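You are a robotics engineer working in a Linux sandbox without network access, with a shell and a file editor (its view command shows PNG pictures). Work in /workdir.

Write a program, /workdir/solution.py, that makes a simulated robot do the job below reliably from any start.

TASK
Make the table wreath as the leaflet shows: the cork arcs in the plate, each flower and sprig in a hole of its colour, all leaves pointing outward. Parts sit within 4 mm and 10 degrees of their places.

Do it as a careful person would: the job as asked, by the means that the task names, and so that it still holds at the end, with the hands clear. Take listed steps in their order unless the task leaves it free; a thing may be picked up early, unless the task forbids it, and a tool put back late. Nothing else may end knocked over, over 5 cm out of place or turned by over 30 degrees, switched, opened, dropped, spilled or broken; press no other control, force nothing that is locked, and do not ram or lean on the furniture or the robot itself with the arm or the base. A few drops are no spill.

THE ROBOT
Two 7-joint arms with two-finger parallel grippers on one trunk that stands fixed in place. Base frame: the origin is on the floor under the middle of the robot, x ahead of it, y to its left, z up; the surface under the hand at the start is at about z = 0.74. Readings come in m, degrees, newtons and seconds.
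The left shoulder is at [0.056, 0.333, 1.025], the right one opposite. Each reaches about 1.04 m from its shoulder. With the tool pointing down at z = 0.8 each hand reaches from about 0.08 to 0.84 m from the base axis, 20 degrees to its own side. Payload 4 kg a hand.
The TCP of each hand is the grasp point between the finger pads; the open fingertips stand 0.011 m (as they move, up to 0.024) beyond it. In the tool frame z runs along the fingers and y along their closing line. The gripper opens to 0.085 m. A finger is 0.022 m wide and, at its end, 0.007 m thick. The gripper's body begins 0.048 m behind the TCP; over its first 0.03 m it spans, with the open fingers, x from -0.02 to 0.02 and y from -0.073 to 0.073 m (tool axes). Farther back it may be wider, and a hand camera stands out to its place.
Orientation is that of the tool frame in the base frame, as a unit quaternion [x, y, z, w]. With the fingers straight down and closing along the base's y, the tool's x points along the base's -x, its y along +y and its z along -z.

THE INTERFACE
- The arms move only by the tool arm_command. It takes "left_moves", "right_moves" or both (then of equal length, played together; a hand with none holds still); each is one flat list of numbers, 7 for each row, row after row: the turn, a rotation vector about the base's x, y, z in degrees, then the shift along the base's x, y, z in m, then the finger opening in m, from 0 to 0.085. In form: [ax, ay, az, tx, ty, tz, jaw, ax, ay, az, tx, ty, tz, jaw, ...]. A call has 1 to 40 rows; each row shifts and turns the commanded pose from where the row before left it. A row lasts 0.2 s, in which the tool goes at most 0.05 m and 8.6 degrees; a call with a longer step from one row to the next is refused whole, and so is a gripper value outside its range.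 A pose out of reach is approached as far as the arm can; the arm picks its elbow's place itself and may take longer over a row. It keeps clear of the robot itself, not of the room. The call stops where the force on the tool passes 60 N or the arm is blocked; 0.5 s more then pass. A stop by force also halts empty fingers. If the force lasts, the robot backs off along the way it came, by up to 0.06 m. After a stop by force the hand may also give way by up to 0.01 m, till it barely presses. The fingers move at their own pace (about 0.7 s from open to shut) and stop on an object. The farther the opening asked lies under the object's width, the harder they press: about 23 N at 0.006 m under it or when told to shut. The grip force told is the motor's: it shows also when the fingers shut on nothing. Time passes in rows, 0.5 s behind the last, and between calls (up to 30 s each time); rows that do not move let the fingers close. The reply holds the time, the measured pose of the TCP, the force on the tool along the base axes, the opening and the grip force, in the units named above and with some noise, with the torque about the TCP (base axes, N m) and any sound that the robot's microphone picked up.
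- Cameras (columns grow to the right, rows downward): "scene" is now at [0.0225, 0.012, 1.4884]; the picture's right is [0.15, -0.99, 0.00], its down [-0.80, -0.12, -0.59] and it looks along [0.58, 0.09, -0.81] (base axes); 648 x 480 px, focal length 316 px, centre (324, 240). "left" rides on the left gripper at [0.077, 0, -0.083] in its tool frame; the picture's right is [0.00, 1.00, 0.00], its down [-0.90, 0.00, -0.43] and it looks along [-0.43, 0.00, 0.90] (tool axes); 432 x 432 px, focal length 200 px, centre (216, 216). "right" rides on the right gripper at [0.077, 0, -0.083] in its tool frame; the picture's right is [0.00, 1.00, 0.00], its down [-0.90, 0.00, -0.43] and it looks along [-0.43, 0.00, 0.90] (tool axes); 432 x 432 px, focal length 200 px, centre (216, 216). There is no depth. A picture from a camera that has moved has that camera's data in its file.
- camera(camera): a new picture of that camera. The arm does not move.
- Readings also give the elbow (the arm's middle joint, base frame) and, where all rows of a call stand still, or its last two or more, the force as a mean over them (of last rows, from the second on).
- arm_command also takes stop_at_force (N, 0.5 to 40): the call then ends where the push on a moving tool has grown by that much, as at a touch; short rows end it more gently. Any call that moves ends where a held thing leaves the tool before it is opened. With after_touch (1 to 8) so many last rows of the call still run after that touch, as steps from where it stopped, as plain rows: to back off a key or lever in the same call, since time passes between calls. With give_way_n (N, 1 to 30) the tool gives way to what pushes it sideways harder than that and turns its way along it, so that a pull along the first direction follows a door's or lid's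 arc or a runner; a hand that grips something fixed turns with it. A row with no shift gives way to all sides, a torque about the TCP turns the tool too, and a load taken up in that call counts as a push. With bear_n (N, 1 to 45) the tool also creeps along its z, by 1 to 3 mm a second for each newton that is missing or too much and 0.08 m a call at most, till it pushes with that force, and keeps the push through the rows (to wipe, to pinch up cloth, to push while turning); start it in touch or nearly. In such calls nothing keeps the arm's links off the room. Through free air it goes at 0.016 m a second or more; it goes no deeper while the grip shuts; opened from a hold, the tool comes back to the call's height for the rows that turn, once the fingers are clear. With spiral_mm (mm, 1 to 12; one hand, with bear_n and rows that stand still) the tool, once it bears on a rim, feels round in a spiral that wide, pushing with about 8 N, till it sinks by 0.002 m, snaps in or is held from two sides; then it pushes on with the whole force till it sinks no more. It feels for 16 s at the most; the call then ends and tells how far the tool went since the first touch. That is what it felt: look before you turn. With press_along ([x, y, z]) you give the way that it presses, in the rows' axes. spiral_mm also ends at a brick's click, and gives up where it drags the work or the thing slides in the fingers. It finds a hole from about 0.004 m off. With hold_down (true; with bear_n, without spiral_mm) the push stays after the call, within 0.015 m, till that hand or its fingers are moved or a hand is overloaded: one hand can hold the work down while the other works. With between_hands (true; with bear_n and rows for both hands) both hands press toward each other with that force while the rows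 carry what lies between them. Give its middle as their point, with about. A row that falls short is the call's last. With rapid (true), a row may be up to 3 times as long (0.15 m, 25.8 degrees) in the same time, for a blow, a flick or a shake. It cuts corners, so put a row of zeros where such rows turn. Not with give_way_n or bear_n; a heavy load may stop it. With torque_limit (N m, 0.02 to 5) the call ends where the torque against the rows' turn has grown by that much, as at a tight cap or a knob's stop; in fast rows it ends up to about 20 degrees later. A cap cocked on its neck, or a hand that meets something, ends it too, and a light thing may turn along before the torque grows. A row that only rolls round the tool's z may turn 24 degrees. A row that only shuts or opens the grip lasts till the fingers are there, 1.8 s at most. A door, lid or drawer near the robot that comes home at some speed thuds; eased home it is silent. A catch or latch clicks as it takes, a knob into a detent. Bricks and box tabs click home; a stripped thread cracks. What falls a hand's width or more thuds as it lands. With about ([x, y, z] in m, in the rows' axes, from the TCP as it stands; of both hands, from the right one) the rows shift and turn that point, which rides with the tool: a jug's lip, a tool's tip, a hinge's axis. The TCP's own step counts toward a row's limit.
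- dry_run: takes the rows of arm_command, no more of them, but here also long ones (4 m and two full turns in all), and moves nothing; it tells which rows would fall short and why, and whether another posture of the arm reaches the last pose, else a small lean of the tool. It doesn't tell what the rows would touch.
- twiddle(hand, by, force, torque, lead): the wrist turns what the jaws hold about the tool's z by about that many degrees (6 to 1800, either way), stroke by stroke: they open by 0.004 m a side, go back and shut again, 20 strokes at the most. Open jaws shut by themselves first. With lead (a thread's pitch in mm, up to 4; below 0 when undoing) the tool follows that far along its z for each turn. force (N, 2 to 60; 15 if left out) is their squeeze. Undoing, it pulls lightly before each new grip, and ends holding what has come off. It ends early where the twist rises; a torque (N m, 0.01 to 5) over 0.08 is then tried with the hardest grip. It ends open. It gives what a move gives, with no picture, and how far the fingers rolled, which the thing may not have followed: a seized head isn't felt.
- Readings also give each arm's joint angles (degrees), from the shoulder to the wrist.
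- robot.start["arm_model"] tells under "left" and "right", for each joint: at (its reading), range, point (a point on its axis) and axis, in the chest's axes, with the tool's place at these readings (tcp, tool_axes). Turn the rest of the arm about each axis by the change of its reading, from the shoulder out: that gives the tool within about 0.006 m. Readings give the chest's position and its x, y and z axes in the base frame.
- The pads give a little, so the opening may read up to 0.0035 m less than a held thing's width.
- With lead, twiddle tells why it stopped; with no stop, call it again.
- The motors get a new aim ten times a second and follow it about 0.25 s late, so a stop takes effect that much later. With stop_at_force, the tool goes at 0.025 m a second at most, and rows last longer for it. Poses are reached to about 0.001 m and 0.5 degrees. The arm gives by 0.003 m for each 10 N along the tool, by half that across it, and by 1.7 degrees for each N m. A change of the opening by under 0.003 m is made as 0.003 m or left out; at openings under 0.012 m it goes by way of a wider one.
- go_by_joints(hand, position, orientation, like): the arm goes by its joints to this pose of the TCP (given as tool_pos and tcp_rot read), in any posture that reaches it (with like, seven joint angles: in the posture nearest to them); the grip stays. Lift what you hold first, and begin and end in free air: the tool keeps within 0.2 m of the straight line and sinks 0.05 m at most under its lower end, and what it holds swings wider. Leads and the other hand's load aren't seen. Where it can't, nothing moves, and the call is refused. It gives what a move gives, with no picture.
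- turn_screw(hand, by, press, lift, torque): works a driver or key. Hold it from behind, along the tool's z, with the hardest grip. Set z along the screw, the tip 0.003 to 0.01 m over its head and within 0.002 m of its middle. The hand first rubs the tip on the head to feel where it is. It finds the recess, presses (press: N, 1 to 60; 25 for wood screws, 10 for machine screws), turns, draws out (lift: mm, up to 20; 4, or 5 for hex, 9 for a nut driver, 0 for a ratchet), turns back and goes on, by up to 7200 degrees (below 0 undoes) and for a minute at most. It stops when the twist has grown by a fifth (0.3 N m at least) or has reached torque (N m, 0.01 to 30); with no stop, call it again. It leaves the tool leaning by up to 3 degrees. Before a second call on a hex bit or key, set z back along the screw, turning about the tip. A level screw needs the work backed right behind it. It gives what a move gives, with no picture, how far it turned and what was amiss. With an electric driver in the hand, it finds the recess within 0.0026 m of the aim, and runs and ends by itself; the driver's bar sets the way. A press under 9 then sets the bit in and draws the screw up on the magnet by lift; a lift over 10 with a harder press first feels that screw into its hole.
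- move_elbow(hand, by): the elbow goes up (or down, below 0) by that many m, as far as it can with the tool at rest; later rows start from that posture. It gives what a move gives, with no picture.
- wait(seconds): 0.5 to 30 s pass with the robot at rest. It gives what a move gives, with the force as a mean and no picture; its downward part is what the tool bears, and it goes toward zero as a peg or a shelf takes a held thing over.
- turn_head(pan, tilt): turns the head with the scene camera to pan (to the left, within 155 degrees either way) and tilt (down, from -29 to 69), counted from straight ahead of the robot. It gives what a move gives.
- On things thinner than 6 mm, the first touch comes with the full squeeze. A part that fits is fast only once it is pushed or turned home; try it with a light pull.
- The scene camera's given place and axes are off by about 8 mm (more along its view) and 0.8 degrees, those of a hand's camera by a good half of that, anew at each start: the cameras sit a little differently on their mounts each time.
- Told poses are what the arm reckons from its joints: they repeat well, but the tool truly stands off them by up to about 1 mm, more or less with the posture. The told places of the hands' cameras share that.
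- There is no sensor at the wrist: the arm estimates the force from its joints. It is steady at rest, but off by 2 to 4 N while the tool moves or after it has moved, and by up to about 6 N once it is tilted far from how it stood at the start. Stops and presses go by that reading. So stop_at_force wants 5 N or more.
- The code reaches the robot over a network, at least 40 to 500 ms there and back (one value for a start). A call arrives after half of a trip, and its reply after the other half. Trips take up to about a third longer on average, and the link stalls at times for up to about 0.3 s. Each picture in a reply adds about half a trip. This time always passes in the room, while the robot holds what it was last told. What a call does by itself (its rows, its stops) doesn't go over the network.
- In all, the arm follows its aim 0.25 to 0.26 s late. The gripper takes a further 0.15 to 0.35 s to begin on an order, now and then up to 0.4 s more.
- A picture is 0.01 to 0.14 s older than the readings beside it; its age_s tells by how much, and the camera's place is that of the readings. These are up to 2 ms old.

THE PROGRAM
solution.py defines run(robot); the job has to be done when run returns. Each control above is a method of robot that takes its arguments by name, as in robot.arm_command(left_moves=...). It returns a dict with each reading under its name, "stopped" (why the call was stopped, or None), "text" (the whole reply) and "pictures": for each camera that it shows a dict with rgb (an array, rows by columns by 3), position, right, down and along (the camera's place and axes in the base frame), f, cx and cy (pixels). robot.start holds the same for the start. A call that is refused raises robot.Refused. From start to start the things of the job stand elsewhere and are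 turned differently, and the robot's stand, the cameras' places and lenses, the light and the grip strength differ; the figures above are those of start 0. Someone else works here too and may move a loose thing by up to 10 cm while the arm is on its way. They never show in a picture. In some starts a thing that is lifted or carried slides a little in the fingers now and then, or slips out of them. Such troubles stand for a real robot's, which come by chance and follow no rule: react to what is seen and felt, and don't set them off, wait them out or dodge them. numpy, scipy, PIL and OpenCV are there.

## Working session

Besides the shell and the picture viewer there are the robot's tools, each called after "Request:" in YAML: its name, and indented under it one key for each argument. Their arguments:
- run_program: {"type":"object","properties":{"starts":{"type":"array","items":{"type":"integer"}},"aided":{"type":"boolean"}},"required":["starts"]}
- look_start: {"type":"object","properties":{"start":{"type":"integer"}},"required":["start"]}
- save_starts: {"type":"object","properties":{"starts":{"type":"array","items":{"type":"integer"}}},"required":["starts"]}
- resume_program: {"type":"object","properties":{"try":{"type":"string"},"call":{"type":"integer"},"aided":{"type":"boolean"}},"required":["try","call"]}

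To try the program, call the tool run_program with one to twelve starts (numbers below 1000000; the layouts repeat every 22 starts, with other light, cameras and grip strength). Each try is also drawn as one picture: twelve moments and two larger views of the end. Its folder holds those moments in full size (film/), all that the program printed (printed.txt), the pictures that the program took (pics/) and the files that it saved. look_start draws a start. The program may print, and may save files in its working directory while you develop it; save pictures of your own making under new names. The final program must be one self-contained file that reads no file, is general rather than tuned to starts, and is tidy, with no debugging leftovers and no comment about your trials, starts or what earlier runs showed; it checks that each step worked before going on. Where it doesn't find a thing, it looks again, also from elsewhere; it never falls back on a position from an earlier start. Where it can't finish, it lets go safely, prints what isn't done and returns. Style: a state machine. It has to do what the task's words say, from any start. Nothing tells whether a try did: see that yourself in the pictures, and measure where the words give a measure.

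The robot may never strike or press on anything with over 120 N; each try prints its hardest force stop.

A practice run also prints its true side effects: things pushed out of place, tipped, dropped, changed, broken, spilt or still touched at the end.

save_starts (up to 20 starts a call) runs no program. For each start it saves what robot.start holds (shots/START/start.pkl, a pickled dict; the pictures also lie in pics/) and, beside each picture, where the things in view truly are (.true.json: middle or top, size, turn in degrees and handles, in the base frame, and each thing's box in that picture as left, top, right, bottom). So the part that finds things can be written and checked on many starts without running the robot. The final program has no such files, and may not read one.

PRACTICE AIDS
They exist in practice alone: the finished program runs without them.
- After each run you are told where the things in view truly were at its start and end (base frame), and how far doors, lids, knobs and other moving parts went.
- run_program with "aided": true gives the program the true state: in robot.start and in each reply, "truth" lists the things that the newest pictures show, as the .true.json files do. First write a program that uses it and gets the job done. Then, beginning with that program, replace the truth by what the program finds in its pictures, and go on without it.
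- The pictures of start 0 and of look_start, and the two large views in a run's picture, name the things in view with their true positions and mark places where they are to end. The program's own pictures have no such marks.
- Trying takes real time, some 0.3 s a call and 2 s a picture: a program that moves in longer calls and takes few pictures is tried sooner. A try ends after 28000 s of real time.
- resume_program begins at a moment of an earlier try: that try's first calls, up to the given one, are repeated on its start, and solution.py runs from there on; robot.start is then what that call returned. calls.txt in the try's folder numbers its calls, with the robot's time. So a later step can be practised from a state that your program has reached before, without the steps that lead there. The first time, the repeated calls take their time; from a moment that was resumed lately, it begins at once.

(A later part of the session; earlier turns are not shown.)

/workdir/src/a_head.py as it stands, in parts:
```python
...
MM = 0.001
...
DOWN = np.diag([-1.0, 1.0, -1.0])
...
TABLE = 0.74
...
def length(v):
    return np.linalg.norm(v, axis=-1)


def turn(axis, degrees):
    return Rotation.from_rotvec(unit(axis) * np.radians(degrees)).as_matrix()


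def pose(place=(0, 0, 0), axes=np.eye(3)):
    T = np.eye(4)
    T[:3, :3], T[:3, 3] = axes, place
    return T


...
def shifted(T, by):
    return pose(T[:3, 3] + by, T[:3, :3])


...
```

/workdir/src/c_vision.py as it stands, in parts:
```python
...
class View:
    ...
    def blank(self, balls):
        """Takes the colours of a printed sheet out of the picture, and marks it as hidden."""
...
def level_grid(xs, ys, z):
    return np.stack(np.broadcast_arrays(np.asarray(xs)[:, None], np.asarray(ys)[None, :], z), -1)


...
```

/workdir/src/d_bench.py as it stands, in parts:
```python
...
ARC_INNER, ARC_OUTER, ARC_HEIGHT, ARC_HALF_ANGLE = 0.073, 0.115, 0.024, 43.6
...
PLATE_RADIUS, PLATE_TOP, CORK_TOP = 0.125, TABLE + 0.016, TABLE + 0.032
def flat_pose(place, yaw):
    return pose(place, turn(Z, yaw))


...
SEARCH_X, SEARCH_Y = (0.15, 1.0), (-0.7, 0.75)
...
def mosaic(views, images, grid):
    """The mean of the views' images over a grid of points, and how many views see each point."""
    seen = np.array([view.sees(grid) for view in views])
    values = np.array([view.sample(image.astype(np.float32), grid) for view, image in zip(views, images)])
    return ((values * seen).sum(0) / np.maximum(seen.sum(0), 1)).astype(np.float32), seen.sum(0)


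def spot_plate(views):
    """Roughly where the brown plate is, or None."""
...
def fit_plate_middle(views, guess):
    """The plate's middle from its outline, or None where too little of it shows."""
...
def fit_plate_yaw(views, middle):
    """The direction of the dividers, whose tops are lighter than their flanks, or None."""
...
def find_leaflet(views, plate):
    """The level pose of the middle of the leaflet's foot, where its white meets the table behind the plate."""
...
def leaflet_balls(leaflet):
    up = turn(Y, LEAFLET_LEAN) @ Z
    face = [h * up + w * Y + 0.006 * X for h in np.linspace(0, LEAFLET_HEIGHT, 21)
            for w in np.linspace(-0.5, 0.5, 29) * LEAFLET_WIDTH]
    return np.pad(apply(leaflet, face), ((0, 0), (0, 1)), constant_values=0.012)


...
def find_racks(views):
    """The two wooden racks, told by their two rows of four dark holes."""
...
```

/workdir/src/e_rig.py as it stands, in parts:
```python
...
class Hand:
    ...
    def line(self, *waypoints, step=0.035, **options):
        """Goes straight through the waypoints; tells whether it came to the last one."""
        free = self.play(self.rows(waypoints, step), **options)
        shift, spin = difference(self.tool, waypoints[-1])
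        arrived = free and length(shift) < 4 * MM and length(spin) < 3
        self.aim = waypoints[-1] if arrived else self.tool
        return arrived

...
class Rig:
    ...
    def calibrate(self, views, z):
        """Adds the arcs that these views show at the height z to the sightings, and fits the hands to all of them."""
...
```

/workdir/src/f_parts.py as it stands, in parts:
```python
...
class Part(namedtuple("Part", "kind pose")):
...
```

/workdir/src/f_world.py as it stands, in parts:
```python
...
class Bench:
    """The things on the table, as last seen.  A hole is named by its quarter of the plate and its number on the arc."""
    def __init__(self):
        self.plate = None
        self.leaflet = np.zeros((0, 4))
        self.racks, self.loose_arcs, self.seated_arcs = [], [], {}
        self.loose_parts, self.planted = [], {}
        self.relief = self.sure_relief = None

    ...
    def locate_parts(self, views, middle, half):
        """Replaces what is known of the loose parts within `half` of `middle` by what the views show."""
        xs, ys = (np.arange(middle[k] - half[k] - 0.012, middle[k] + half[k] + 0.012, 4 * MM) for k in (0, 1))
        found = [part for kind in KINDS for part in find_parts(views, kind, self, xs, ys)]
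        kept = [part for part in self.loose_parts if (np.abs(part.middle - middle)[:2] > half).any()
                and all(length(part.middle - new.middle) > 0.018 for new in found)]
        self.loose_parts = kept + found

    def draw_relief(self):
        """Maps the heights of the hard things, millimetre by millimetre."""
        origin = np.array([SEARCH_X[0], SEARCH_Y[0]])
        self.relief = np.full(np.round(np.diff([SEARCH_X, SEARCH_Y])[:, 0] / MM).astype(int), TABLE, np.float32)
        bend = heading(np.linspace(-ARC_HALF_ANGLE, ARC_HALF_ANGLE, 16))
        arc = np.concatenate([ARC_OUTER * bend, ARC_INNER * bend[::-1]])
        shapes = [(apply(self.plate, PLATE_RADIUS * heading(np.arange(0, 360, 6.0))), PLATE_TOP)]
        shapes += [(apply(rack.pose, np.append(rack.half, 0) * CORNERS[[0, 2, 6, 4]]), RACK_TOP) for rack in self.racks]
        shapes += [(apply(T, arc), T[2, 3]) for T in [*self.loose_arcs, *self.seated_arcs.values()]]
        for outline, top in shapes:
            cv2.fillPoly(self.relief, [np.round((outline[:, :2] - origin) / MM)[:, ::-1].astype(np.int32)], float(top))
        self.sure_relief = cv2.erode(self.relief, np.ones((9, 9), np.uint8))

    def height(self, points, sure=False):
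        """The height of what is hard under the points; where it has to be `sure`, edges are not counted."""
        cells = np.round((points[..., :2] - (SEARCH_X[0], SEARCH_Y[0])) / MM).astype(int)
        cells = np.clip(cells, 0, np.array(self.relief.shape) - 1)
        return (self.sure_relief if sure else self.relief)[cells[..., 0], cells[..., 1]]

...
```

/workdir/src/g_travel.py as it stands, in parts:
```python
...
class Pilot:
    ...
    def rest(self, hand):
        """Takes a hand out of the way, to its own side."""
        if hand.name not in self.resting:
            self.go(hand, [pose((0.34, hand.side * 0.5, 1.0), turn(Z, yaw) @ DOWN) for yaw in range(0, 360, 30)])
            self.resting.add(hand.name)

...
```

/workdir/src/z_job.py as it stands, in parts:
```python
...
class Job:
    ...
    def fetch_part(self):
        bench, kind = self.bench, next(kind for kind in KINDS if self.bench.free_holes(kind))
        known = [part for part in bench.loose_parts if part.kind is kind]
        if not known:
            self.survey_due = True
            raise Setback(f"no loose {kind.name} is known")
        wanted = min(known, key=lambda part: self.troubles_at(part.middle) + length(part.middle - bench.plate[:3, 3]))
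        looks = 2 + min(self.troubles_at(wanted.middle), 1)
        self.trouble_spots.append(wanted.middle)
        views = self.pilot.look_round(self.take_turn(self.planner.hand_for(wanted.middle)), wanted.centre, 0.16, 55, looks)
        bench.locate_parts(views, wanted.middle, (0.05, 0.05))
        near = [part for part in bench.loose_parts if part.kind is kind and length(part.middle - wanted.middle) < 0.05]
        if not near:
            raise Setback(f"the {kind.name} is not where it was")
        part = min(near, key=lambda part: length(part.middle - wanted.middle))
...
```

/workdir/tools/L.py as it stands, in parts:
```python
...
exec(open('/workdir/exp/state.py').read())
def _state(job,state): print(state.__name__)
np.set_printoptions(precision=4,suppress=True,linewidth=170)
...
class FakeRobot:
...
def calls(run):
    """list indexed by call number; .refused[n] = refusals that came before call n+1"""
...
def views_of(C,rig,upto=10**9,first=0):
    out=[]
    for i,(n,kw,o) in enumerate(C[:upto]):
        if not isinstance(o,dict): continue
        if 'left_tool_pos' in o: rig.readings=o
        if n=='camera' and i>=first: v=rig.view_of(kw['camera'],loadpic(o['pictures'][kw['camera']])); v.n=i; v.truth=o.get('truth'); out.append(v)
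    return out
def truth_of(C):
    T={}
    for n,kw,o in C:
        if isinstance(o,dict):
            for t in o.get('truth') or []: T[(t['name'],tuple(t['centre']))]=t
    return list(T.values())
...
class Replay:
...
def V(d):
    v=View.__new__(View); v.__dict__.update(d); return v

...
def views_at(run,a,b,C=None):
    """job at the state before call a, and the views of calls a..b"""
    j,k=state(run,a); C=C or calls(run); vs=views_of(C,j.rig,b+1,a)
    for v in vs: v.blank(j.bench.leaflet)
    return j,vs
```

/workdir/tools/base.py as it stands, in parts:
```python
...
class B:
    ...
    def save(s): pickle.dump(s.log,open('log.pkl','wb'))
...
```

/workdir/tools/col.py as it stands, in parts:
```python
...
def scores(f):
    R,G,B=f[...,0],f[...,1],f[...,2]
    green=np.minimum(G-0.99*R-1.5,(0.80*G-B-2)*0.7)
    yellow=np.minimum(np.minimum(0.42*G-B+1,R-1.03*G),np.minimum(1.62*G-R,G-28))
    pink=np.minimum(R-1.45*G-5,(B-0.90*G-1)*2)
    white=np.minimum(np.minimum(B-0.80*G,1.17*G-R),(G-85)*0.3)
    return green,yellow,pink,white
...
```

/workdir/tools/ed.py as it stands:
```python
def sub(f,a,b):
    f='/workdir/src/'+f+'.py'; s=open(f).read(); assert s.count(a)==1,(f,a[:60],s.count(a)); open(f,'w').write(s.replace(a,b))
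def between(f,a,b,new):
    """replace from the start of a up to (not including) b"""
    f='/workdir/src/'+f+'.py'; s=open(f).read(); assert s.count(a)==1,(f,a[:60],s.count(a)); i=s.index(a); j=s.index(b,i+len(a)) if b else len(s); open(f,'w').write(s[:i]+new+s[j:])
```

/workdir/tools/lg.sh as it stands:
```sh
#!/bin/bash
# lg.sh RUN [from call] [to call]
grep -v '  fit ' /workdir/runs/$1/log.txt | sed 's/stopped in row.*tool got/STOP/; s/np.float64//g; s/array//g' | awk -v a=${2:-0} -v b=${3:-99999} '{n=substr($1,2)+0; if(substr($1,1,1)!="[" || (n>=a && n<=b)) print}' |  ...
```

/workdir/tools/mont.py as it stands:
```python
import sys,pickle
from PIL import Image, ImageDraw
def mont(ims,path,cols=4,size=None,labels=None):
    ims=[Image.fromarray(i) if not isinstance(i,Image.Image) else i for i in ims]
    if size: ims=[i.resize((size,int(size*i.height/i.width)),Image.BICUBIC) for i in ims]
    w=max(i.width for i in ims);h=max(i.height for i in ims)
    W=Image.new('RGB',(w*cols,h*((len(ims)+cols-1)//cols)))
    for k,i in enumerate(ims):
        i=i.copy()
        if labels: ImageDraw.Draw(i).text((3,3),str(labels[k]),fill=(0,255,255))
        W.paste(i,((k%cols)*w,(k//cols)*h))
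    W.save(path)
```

```bash
cd /workdir; cat src/c_vision.py | sed -n 1,132p; cat tmp/t_survey.py
```

```text
# ---------------------------------------------------------------- pictures

TABLE_TINT = np.array([1.217, 1.0, 0.684])


def colour_scores(rgb):
    """For each colour of the job a picture that is positive where a pixel has that colour."""
    R, G, B = np.moveaxis(rgb, -1, 0)
    return {
        "green": np.minimum(G - (0.84 + 0.0008 * G) * R - 1, 0.7 * (0.78 * G - B - 1.5)),
        "yellow": np.minimum.reduce([0.36 * G - B - 2, R - 1.08 * G, 1.55 * G - R, G - 36]),
        "pink": np.maximum(np.minimum(R - 1.45 * G - 5, 2 * (B - 0.90 * G - 1)),
                           np.minimum(R - 1.95 * G - 8, 2 * (B - 0.68 * G - 1))),
        "white": np.minimum.reduce([B - 0.80 * G, 1.17 * G - R, 0.3 * (G - 85)]),
        "plate": np.minimum.reduce([R - 1.32 * G, 0.88 * G - B, B - 0.36 * G, R - 25]),
    }


class View:
    """A picture with the pose of its camera (x to the right, y down, z along the view)."""

    def __init__(self, camera, picture, gain):
        self.camera, self.f = camera, picture["f"]
        self.centre = np.array([picture["cx"], picture["cy"]]) - 0.5
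        axes = Rotation.from_matrix(np.stack([picture["right"], picture["down"], picture["along"]], 1))
        self.pose = self.told = pose(picture["position"], axes.as_matrix())
        self.joints = None
        self.rgb = picture["rgb"].astype(np.float32) * np.float32(gain)
        self.blocked = np.zeros(self.rgb.shape[:2], np.uint8)
        self.scores = colour_scores(cv2.GaussianBlur(self.rgb, (0, 0), 0.6))

    @property
    def eye(self):
        return self.pose[:3, 3]

    def project(self, points):
        """Pixels and depths of points."""
        local = (np.asarray(points) - self.eye) @ self.pose[:3, :3]
        depth = np.maximum(local[..., 2], MM)
        return self.centre + self.f * local[..., :2] / depth[..., None], depth

    def on_level(self, pixels, z):
        """Where the rays through pixels meet the height z."""
        flat = (np.asarray(pixels, float) - self.centre) / self.f
        rays = np.concatenate([flat, np.ones_like(flat[..., :1])], -1) @ self.pose[:3, :3].T
        return self.eye + rays * (z - self.eye[2]) / np.minimum(rays[..., 2:], -1e-3)

    def sample(self, image, points, outside=0.0):
        return sample(image, self.project(points)[0], outside)

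    def sees(self, points):
        return self.sample(self.blocked, points, outside=1) == 0

    def block(self, points):
        """Marks the outline of these points as hidden."""
        pixels, depth = self.project(points)
        if depth.max() > 5 * MM:
            cv2.fillConvexPoly(self.blocked, cv2.convexHull(np.clip(pixels, -2e4, 2e4).astype(np.int32)), 1)

    def blank(self, balls):
        """Takes the colours of a printed sheet out of the picture, and marks it as hidden."""
        ahead = balls[self.project(balls[:, :3])[1] > 0.02, :3]
        if len(ahead):
            sheet = np.zeros_like(self.blocked)
            pixels = self.project(ahead[:, None] + 6 * MM * CORNERS)[0].reshape(-1, 2)
            cv2.fillConvexPoly(sheet, cv2.convexHull(np.clip(pixels, -2e4, 2e4).astype(np.int32)), 1)
            self.blocked |= sheet
            for score in self.scores.values():
                score[sheet > 0] = -9


def sample(image, pixels, outside=0.0):
    """An image's values between its pixels."""
    flat = np.clip(pixels, -1e4, 1e4).astype(np.float32).reshape(-1, 2)
    grid = np.concatenate([flat, np.zeros((-len(flat) % 256, 2), np.float32)]).reshape(-1, 256, 2)
    values = cv2.remap(image, grid, None, cv2.INTER_LINEAR, borderValue=(outside,) * 3)
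    return values.reshape(-1, *image.shape[2:])[:len(flat)].reshape(pixels.shape[:-1] + image.shape[2:])


def level_grid(xs, ys, z):
    return np.stack(np.broadcast_arrays(np.asarray(xs)[:, None], np.asarray(ys)[None, :], z), -1)


def white_balance(view):
    """The gains that give the table its known tint."""
    top = level_grid(np.linspace(0.3, 0.7, 60), np.linspace(-0.35, 0.45, 120), TABLE).reshape(-1, 3)
    seen = view.sample(view.rgb, top[view.sees(top)]) + 1
    wood = seen[(seen[:, 1] > np.percentile(seen[:, 1], 35)) & (seen[:, 2] < 0.92 * seen[:, 0])]
    return TABLE_TINT / np.median(wood / wood[:, 1:2], 0)


def find_edges(view, image, points, outward, reach, step):
    """How far outward from the points the image falls most steeply, and by how much it falls there."""
    offsets = np.arange(-reach, reach + step / 2, step)
    along = points[:, None] + offsets[:, None] * outward[:, None]
    profile = view.sample(image, along)
    fall = cv2.GaussianBlur(profile[:, :-4] - profile[:, 4:], (5, 1), 0)
    rows, peak = np.arange(len(points)), fall[:, 1:-1].argmax(1) + 1
    before, top, after = (fall[rows, peak + k] for k in (-1, 0, 1))
    between = np.clip(0.5 * (after - before) / np.maximum(2 * top - before - after, 1e-6), -1, 1)
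    return offsets[peak + 2] + step * between, top * view.sees(along).all(1)


def fit_circle(offsets, outward, usable, slack, stiffness=0.5):
    """The shift and growth of a circle that explain its edge offsets, and the edges that agree."""
    design = np.column_stack([outward[:, :2], np.ones(len(outward))])
    weight = usable.astype(float)
    for scale in (4, 3, 2, 1.5, 1, 1):
        normal = design.T * weight @ design + np.diag([0.05, 0.05, stiffness])
        fit = np.linalg.solve(normal, design.T @ (weight * offsets))
        miss = np.abs(offsets - design @ fit)
        weight = usable / (1 + (miss / (scale * slack)) ** 2) ** 2
    return np.append(fit[:2], 0), fit[2], usable & (miss < 1.5 * slack)


RING_RADIUS = {"green": 7.9 * MM, "pink": 8.55 * MM, "yellow": 8.3 * MM}
RING_CONTRAST = {"green": (-1.0, 0.8, 0.0), "pink": (0.3, -1.0, 0.9), "yellow": (0.0, 0.8, -1.0)}


def measure_ring(view, colour, guess):
    """The middle of the coloured ring round a hole, or None where it does not show well."""
    image = view.rgb @ np.float32(RING_CONTRAST[colour])
    outward, middle = heading(np.arange(0, 360, 7.5)), np.array(guess, float)
    pixel = length(middle - view.eye) / view.f
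    for reach in (5 * MM, 3 * MM, 2.5 * MM):
        offsets, fall = find_edges(view, image, middle + RING_RADIUS[colour] * outward, outward,
                                   reach + pixel, 0.35 * pixel)
        shift, growth, good = fit_circle(offsets, outward, fall > max(5.0, 0.3 * np.median(fall)), 0.4 * pixel)
        middle += shift
    round_enough = good.mean() > 0.55 and length(outward[good].mean(0)) < 0.5
    return middle if round_enough and abs(growth) < 0.7 * MM + 0.3 * pixel else None
import sys,time; sys.path.insert(0,'/workdir/tools')
import L
from L import *
L.print=lambda *a:None
ims=[];lab=[]
for s in sys.argv[1:]:
    C=calls(f'009_start{s}'); rig=Rig(FakeRobot(C[0][2])); V=views_of(C,rig); tr=truth_of(C); scene,V=V[0],V[1:]
    rig.calibrate(V,TABLE+ARC_HEIGHT)
    b=Bench(); m=fit_plate_middle(V,spot_plate(V)); yaw=fit_plate_yaw(V,m); lf=find_leaflet(V,m); print(s,'plate',m,round(yaw,1),[(t['centre'],t['yaw']) for t in tr if 'plate' in t['name']],lf[:2,3],round(bearing(lf[:3,0])),len(rig.sighted_arcs))
    b.plate=flat_pose((*m[:2],CORK_TOP),yaw); b.leaflet=leaflet_balls(lf)
    for v in V: v.blank(b.leaflet)
    b.racks=find_racks(V); b.loose_arcs=rig.sighted_arcs; b.draw_relief()
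    print('  racks',[(r.pose[:2,3].round(3),round(bearing(r.pose[:3,0]))) for r in b.racks])
    for kind in KINDS:
        t0=time.time(); P=find_parts(V,kind,b,np.arange(*SEARCH_X,0.004),np.arange(*SEARCH_Y,0.004)); out=[]
        for p in P:
            c=p.middle; mid=apply(p.pose,(0.0232,0,0.0235) if kind.leafy else (0,0,0.025))
            t=min([t for t in tr if kind.name in t['name']],key=lambda t:length(t['centre']-mid)); e=length(t['centre']-mid)
            out.append(f't{p.tilt:.0f}'+(f'={t["tilt"]} e{e*1e3:.0f}' if e<0.02 else f'@{c[0]:.2f},{c[1]:.2f}'))
            if (kind.leafy and (e>0.02 or abs(p.tilt-t['tilt'])>15)):
                vs=sorted((v for v in V if v.sees(c[None])[0]),key=lambda v:length(v.eye-c))[:2]
                for v in vs: ims.append(draw(v,[p],p.middle,size=130)); lab.append(f'{s} {p.tilt:.0f}')
        print('  ',kind.name,len(P),round(time.time()-t0,1),' | '.join(out))
mont(ims,'/workdir/tmp/a.png',cols=12,labels=lab)
```

```bash
cd /workdir; cat > tmp/p.py <<'E'
import sys; sys.path.insert(0,'tools')
from ed import *
sub('f_world','''    def draw_relief(self):''','''    def find_leads(self, views):
        """Notes where the views show the colour of a kind though no known part lies there."""
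        grid = level_grid(np.arange(*SEARCH_X, 4 * MM), self.plate[1, 3] + np.arange(-0.59, 0.59, 4 * MM), TABLE + 0.018)
        unexplained = length((grid - self.plate[:3, 3])[..., :2]) > PLATE_RADIUS + 0.04
        for part in self.loose_parts:
            unexplained &= length((grid - part.centre)[..., :2]) > 0.04
        self.leads = []
        for kind in KINDS:
            images = [cv2.GaussianBlur(np.float32(view.scores[kind.hole] > 0), (0, 0), 4) for view in views]
            mean, count = mosaic(views, images, grid)
            score = mean * (count >= 2) * unexplained
            while score.max() > 0.3:
                place = grid.reshape(-1, 3)[score.argmax()]
                print("  lead", kind.name, place.round(3), score.max().round(2))  # DEV
                self.leads.append(Part(kind, pose(place - kind.middle)))
                score[length(grid - place) < 0.05] = 0

    def draw_relief(self):''')
sub('f_world','self.loose_parts, self.planted = [], {}','self.loose_parts, self.leads, self.planted = [], [], {}')
E
python3 tmp/p.py; grep -n 'SEARCH_X\b' src/d_bench.py | head -3; grep -A12 'def mosaic' src/d_bench.py; cat > tmp/t3.py <<'E'
import sys,time; sys.path.insert(0,'/workdir/tools')
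import L
from L import *
L.print=lambda *a:(print0(*a) if a[0]=='  lead' else None)
import builtins; print0=builtins.print
def go(name,b,V):
    b.loose_parts=[]; b.locate_parts(V,np.array([np.mean(SEARCH_X), b.plate[1, 3], TABLE]), (0.4, 0.59))
    print0(name,b.plate[:2,3],[sum(p.kind is k for p in b.loose_parts) for k in KINDS],[round(p.tilt) for p in b.loose_parts]); b.find_leads(V)
for s in (0,3,7,16,17,20):
    C=calls(f'009_start{s}'); rig=Rig(FakeRobot(C[0][2])); V=views_of(C,rig); tr=truth_of(C); scene,V=V[0],V[1:]
    rig.calibrate(V,TABLE+ARC_HEIGHT)
    b=Bench(); m=fit_plate_middle(V,spot_plate(V)); yaw=fit_plate_yaw(V,m); lf=find_leaflet(V,m)
    b.plate=flat_pose((*m[:2],CORK_TOP),yaw); b.leaflet=leaflet_balls(lf)
    for v in V: v.blank(b.leaflet)
    b.racks=find_racks(V); b.loose_arcs=rig.sighted_arcs; b.draw_relief(); go(s,b,V)
for run,a,c in (('014_start5',306,338),('014_start5',541,571)):
    j,vs=views_at(run,a,c); go(run,j.bench,[v for v in vs if v.camera!='scene'])
E
time python3 tmp/t3.py
```

```text
82:SEARCH_X, SEARCH_Y = (0.15, 1.0), (-0.7, 0.75)
86:    return level_grid(np.arange(*SEARCH_X, step), np.arange(*SEARCH_Y, step), z)
def mosaic(views, images, grid):
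    """The mean of the views' images over a grid of points, and how many views see each point."""
    seen = np.array([view.sees(grid) for view in views])
    values = np.array([view.sample(image.astype(np.float32), grid) for view, image in zip(views, images)])
    return ((values * seen).sum(0) / np.maximum(seen.sum(0), 1)).astype(np.float32), seen.sum(0)


def spot_plate(views):
    """Roughly where the brown plate is, or None."""
    step = 4 * MM
    grid = search_grid(step, PLATE_TOP)
    brown, _ = mosaic(views, [view.scores["plate"] > 0 for view in views], grid)
    r = np.hypot(*np.mgrid[-40:41, -40:41]) * step
0 [0.4734 0.1243] [7, 4, 4] [4, 6, 51, 80, 81, 79, 91, 0, 0, 0, 0, 6, 90, 0, 3]
  lead sprig [ 0.81  -0.246  0.758] 0.77
  lead sprig [0.59  0.33  0.758] 0.33
  lead sprig [0.33  0.318 0.758] 0.3
  lead rose [0.754 0.71  0.758] 0.43
  lead rose [0.554 0.334 0.758] 0.43
  lead rose [0.77  0.53  0.758] 0.38
  lead rose [0.37  0.314 0.758] 0.35
  lead rose [ 0.554 -0.078  0.758] 0.34
  lead rose [0.446 0.606 0.758] 0.32
  lead rose [0.322 0.598 0.758] 0.32
3 [ 0.5314 -0.0888] [8, 4, 4] [6, 10, 34, 5, 81, 77, 79, 79, 0, 6, 6, 0, 60, 0, 0, 0]
  lead sprig [ 0.318 -0.267  0.758] 0.41
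  lead sprig [ 0.586 -0.279  0.758] 0.4
  lead sprig [0.566 0.137 0.758] 0.39
  lead sprig [0.438 0.093 0.758] 0.36
  lead sprig [0.642 0.129 0.758] 0.35
  lead sprig [ 0.51  -0.267  0.758] 0.34
  lead sprig [ 0.394 -0.279  0.758] 0.34
  lead sprig [0.362 0.117 0.758] 0.33
  lead rose [0.402 0.417 0.758] 0.44
  lead rose [0.318 0.413 0.758] 0.43
  lead rose [0.402 0.109 0.758] 0.37
  lead rose [0.602 0.133 0.758] 0.36
  lead rose [0.522 0.425 0.758] 0.36
  lead rose [0.786 0.241 0.758] 0.32
  lead rose [ 0.546 -0.275  0.758] 0.32
7 [0.5538 0.1265] [7, 4, 4] [5, 3, 46, 80, 77, 81, 79, 0, 0, 2, 0, 2, 0, 1, 0]
  lead sprig [ 0.718 -0.18   0.758] 0.84
  lead sprig [0.562 0.316 0.758] 0.36
  lead sprig [0.638 0.316 0.758] 0.33
  lead rose [0.802 0.712 0.758] 0.47
  lead rose [0.726 0.544 0.758] 0.4
  lead rose [ 0.61  -0.064  0.758] 0.37
  lead rose [0.39  0.62  0.758] 0.37
  lead rose [0.318 0.576 0.758] 0.37
  lead rose [0.602 0.316 0.758] 0.35
  lead rose [ 0.382 -0.08   0.758] 0.33
  lead rose [0.442 0.324 0.758] 0.32
  lead buttercup [0.842 0.42  0.758] 0.34
16 [ 0.4744 -0.0764] [8, 4, 4] [5, 4, 4, 79, 69, 80, 80, 80, 4, 4, 6, 0, 0, 0, 0, 0]
  lead sprig [ 0.61  -0.27   0.758] 0.39
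  lead sprig [0.526 0.118 0.758] 0.37
  lead sprig [0.454 0.13  0.758] 0.33
  lead rose [0.85  0.51  0.758] 0.42
  lead rose [0.782 0.426 0.758] 0.41
  lead rose [0.43  0.41  0.758] 0.38
  lead rose [ 0.646 -0.282  0.758] 0.36
  lead rose [0.49  0.126 0.758] 0.33
  lead rose [0.51  0.422 0.758] 0.3
  lead buttercup [0.854 0.262 0.758] 0.44
17 [ 0.6204 -0.0828] [7, 4, 4] [80, 58, 79, 74, 79, 79, 80, 0, 4, 0, 2, 3, 133, 0, 0]
  lead sprig [ 0.842 -0.385  0.758] 0.58
  lead sprig [0.566 0.103 0.758] 0.38
  lead sprig [0.49  0.111 0.758] 0.33
  lead sprig [0.718 0.139 0.758] 0.32
  lead sprig [ 0.438 -0.245  0.758] 0.31
  lead sprig [ 0.446 -0.169  0.758] 0.31
  lead rose [0.878 0.335 0.758] 0.5
  lead rose [0.442 0.419 0.758] 0.43
  lead rose [0.53  0.111 0.758] 0.35
  lead rose [0.578 0.423 0.758] 0.33
  lead rose [0.41  0.343 0.758] 0.32
  lead rose [0.758 0.131 0.758] 0.3
  lead buttercup [0.894 0.227 0.758] 0.43
20 [0.4858 0.0349] [8, 4, 4] [6, 4, 5, 4, 64, 81, 55, 80, 6, 0, 0, 0, 79, 0, 0, 0]
  lead sprig [ 0.602 -0.143  0.758] 0.44
  lead sprig [0.646 0.233 0.758] 0.42
  lead sprig [ 0.674 -0.171  0.758] 0.42
  lead sprig [0.722 0.217 0.758] 0.34
  lead sprig [ 0.486 -0.171  0.758] 0.32
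  lead sprig [0.526 0.225 0.758] 0.31
  lead sprig [ 0.41  -0.167  0.758] 0.3
  lead rose [0.686 0.225 0.758] 0.45
  lead rose [0.854 0.621 0.758] 0.43
  lead rose [ 0.634 -0.159  0.758] 0.4
  lead rose [0.442 0.521 0.758] 0.35
  lead rose [0.486 0.233 0.758] 0.34
  lead rose [0.622 0.369 0.758] 0.3
  lead rose [ 0.45  -0.171  0.758] 0.3
014_start5 [0.4159 0.1322] [3, 4, 4] [2, 79, 77, 0, 0, 0, 0, 0, 7, 0, 7]
  lead sprig [ 0.674 -0.286  0.758] 0.91
  lead sprig [ 0.514 -0.314  0.758] 0.64
  lead rose [0.71  0.718 0.758] 0.62
  lead rose [0.606 0.594 0.758] 0.48
  lead rose [0.214 0.526 0.758] 0.38
  lead buttercup [0.226 0.598 0.758] 0.31
014_start5 [0.4163 0.1326] [1, 4, 4] [78, 0, 0, 0, 113, 0, 0, 0, 0]
  lead rose [0.71  0.719 0.758] 0.65
  lead rose [0.21  0.535 0.758] 0.34
  lead rose [0.61  0.595 0.758] 0.34
  lead buttercup [0.218 0.595 0.758] 0.32
real	4m15.904s
user	3m39.249s
sys	0m11.610s
```

```bash
cd /workdir; cat > tmp/p.py <<'E'
import sys; sys.path.insert(0,'tools')
from ed import *
sub('f_world','''np.arange(-0.59, 0.59, 4 * MM), TABLE + 0.018)
        unexplained = length((grid - self.plate[:3, 3])[..., :2]) > PLATE_RADIUS + 0.04
''','''np.arange(-0.55, 0.55, 4 * MM), TABLE + 0.02)
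        unexplained = length((grid - self.plate[:3, 3])[..., :2]) > PLATE_RADIUS + 0.04
        unexplained &= self.height(grid) != np.float32(TABLE + ARC_HEIGHT)
''')
sub('f_world','while score.max() > 0.3:','while score.max() > 0.47:')
sub('f_world','''        unexplained &= self.height(grid) != np.float32(TABLE + ARC_HEIGHT)
''','')
sub('z_job','''        known = [part for part in bench.loose_parts if part.kind is kind]
''','''        known = [part for part in bench.loose_parts if part.kind is kind]
        if not known:
            known = [lead for lead in bench.leads if lead.kind is kind][:1]
            bench.leads = [lead for lead in bench.leads if not any(lead is other for other in known)]
''')
sub('z_job','''(0.4, 0.59))
''','''(0.4, 0.59))
        bench.find_leads(views)
''')
sub('g_travel','''            self.go(hand, [pose((0.34, hand.side * 0.5, 1.0), turn(Z, yaw) @ DOWN) for yaw in range(0, 360, 30)])
''','''            places = [pose((0.34, hand.side * 0.5, 1.0), turn(Z, yaw) @ DOWN) for yaw in range(0, 360, 30)]
            try:
                self.go(hand, places)
            except Setback:
                hand.line(shifted(hand.tool, 0.07 * (Z + hand.side * Y)))
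                self.go(hand, places)
''')
E
python3 tmp/p.py; python3 - <<'E'
from PIL import Image
import numpy as np
ims=[np.array(Image.open('/workdir/runs/'+f)) for f in ['014_start3/show_0318_held.png','014_start3/show_0331_held.png','014_start5/show_0223_held.png','014_start5/show_0418_held.png','014_start5/show_0204_held.png','014_start5/show_0210_held.png']]
print([i.shape for i in ims])
w=max(i.shape[1] for i in ims); ims=[np.pad(i,((0,0),(0,w-i.shape[1]),(0,0))) for i in ims]
Image.fromarray(np.vstack([np.hstack(ims[k:k+2]) for k in (0,2,4)])).save('/workdir/tmp/a.png')
E
W=150 tools/lg.sh 014_start5 232 240 | grep exam; sed -n 30,60p exp/state.py
```

```text
[(160, 960, 3), (160, 960, 3), (160, 960, 3), (160, 960, 3), (160, 640, 3), (160, 640, 3)]
[236 t514 r336]   examine (2, 2) sprig [0.73 0.01] [ 1.9 -0.3  0.1] 15.3 1.6 TRUE [0.356, 0.026, 0.775] {'tilt': 3} twist 15.8
    return im
def sil(s,P,half=0.045,size=260,near=None):
    """silhouette support with model overlay"""
    c,l=s.project((apply(P,[0.018*s.kind.leafy,0,0.026]) if near is None else near)[None]); c=c[0]; k=size/2/(half*s.f/l[0,2]); M=np.array([[k,0,size/2-k*c[0]],[0,k,size/2-k*c[1]]])
    g,w=(cv2.warpAffine(x,M,(size,size)) for x in s.support)
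    im=np.full((size,size,3),60,np.uint8); im[g<-0.5]=(0,0,0); im[w>0.5]=(110,110,160); im[g>0.5]=(0,130,0)
    px,l=s.project(apply(P,s.kind.balls[:,:3]))
    for grp,col in ((s.kind.green,(0,255,255)),(~s.kind.green,(255,0,255))):
        m=np.zeros((size,size),np.uint8)
        for u,z,rr in zip(px[grp],l[grp,2],s.kind.balls[grp,3]): cv2.circle(m,tuple(np.round(((u-c)*k+size/2)*16).astype(int).tolist()),int(rr*s.f/z*k*16),1,-1,shift=4)
        cv2.drawContours(im,cv2.findContours(m,cv2.RETR_EXTERNAL,cv2.CHAIN_APPROX_NONE)[0],-1,col,1)
    for o in s.outlines[0]: cv2.circle(im,tuple(np.round((o-c)*k+size/2).astype(int).tolist()),1,(255,255,0),-1)
    return im
def _show(tag,sils,P):
    from PIL import Image
    k=sils[0].kind; near=apply(P,[0.018*k.leafy,0,0.026]); row=[]
    for s in sils: row+=[draw(s.view,[Part(k,P)],near,0.045,160,s.view.pose@inverse(s.camera)),sil(s,P,size=160)]
    if _N[0]: Image.fromarray(np.hstack(row)).save('show_%04d_%s.png'%(_N[0].n,tag))
_N=[None]
def _truth(near,bench=None):
    T=getattr(_N[0],'truth',None) or []
    t=min([t for t in T if 'cork' not in t['name'] and 'plate' not in t['name']],key=lambda t:length(t['centre']-near),default=None)
    if t is None or length(t['centre']-near)>0.02: return ''
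    yaw=t['yaw']; out='TRUE %s %s'%(t['centre'],{k:v for k,v in t.items() if 'tilt' in k or 'lean' in k})
    pl=[p for p in T if 'plate' in p['name']]
    if bench and pl and 'sprig' in t['name']:
        a=bearing(np.array(t['centre'])-pl[0]['centre']); out+=' twist %.1f'%wrap(yaw-(11.25+45*round((a-11.25-pl[0]['yaw'])/45)+pl[0]['yaw']))
    return out
```

View /workdir/tmp/a.png

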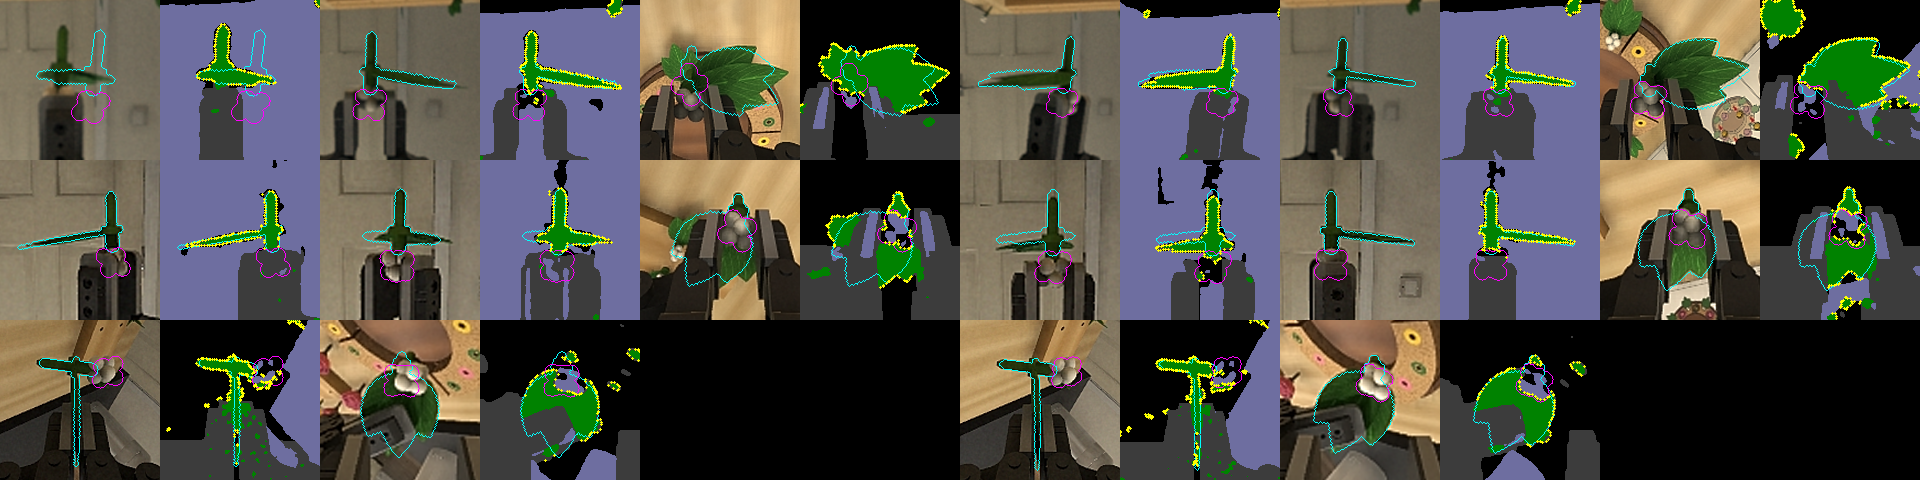

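```bash
cd /workdir; cat > tools/extract_held.py <<'E'
"""replays a run with its own solution.py and saves the inputs of refit_held to tmp/held_RUN.pkl"""
import sys; sys.path.insert(0,'/workdir/tools')
import L,pickle,io,contextlib,os
run=sys.argv[1]; C=L.calls(run)
G={'__name__':'sol'}; exec(open(f'/workdir/runs/{run}/solution.py').read(),G); G['_state']=lambda *a:None; G['_show']=lambda *a:None; G['print']=lambda *a:None
r=L.Replay(C,10**6); out=[]; old=G['Job'].refit_held; oldlook=G['Rig'].look
def look(s,c): v=oldlook(s,c); v.n=r.n; return v
G['Rig'].look=look
def new(s,sights):
    e=dict(n=r.n,kind=s.held.kind.name,family=s.held.grasp.family,width=s.held.grasp.width,prior=s.held.pose,hand=s.held.hand.name,sights=[(v.n,v.camera,v.pose,v.blocked.copy(),s.rig.gains[v.camera],t) for v,t in sights],
      parts=[(p.kind.name,p.pose) for p in [*s.bench.loose_parts,*s.bench.planted.values()]],leaflet=s.bench.leaflet)
    out.append(e); old(s,sights); e['fit']=s.held.pose
G['Job'].refit_held=new
try: G['Job'](r).run()
except BaseException as e: print('end',repr(e))
print(run,r.n,len(out)); pickle.dump(out,open(f'/workdir/tmp/held_{run}.pkl','wb'))
E
export OMP_NUM_THREADS=1; (python3 tools/extract_held.py 014_start3 & python3 tools/extract_held.py 014_start5; wait) 2>&1 | tail
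```

```text
014_start3 796 22
014_start5 1012 26
```

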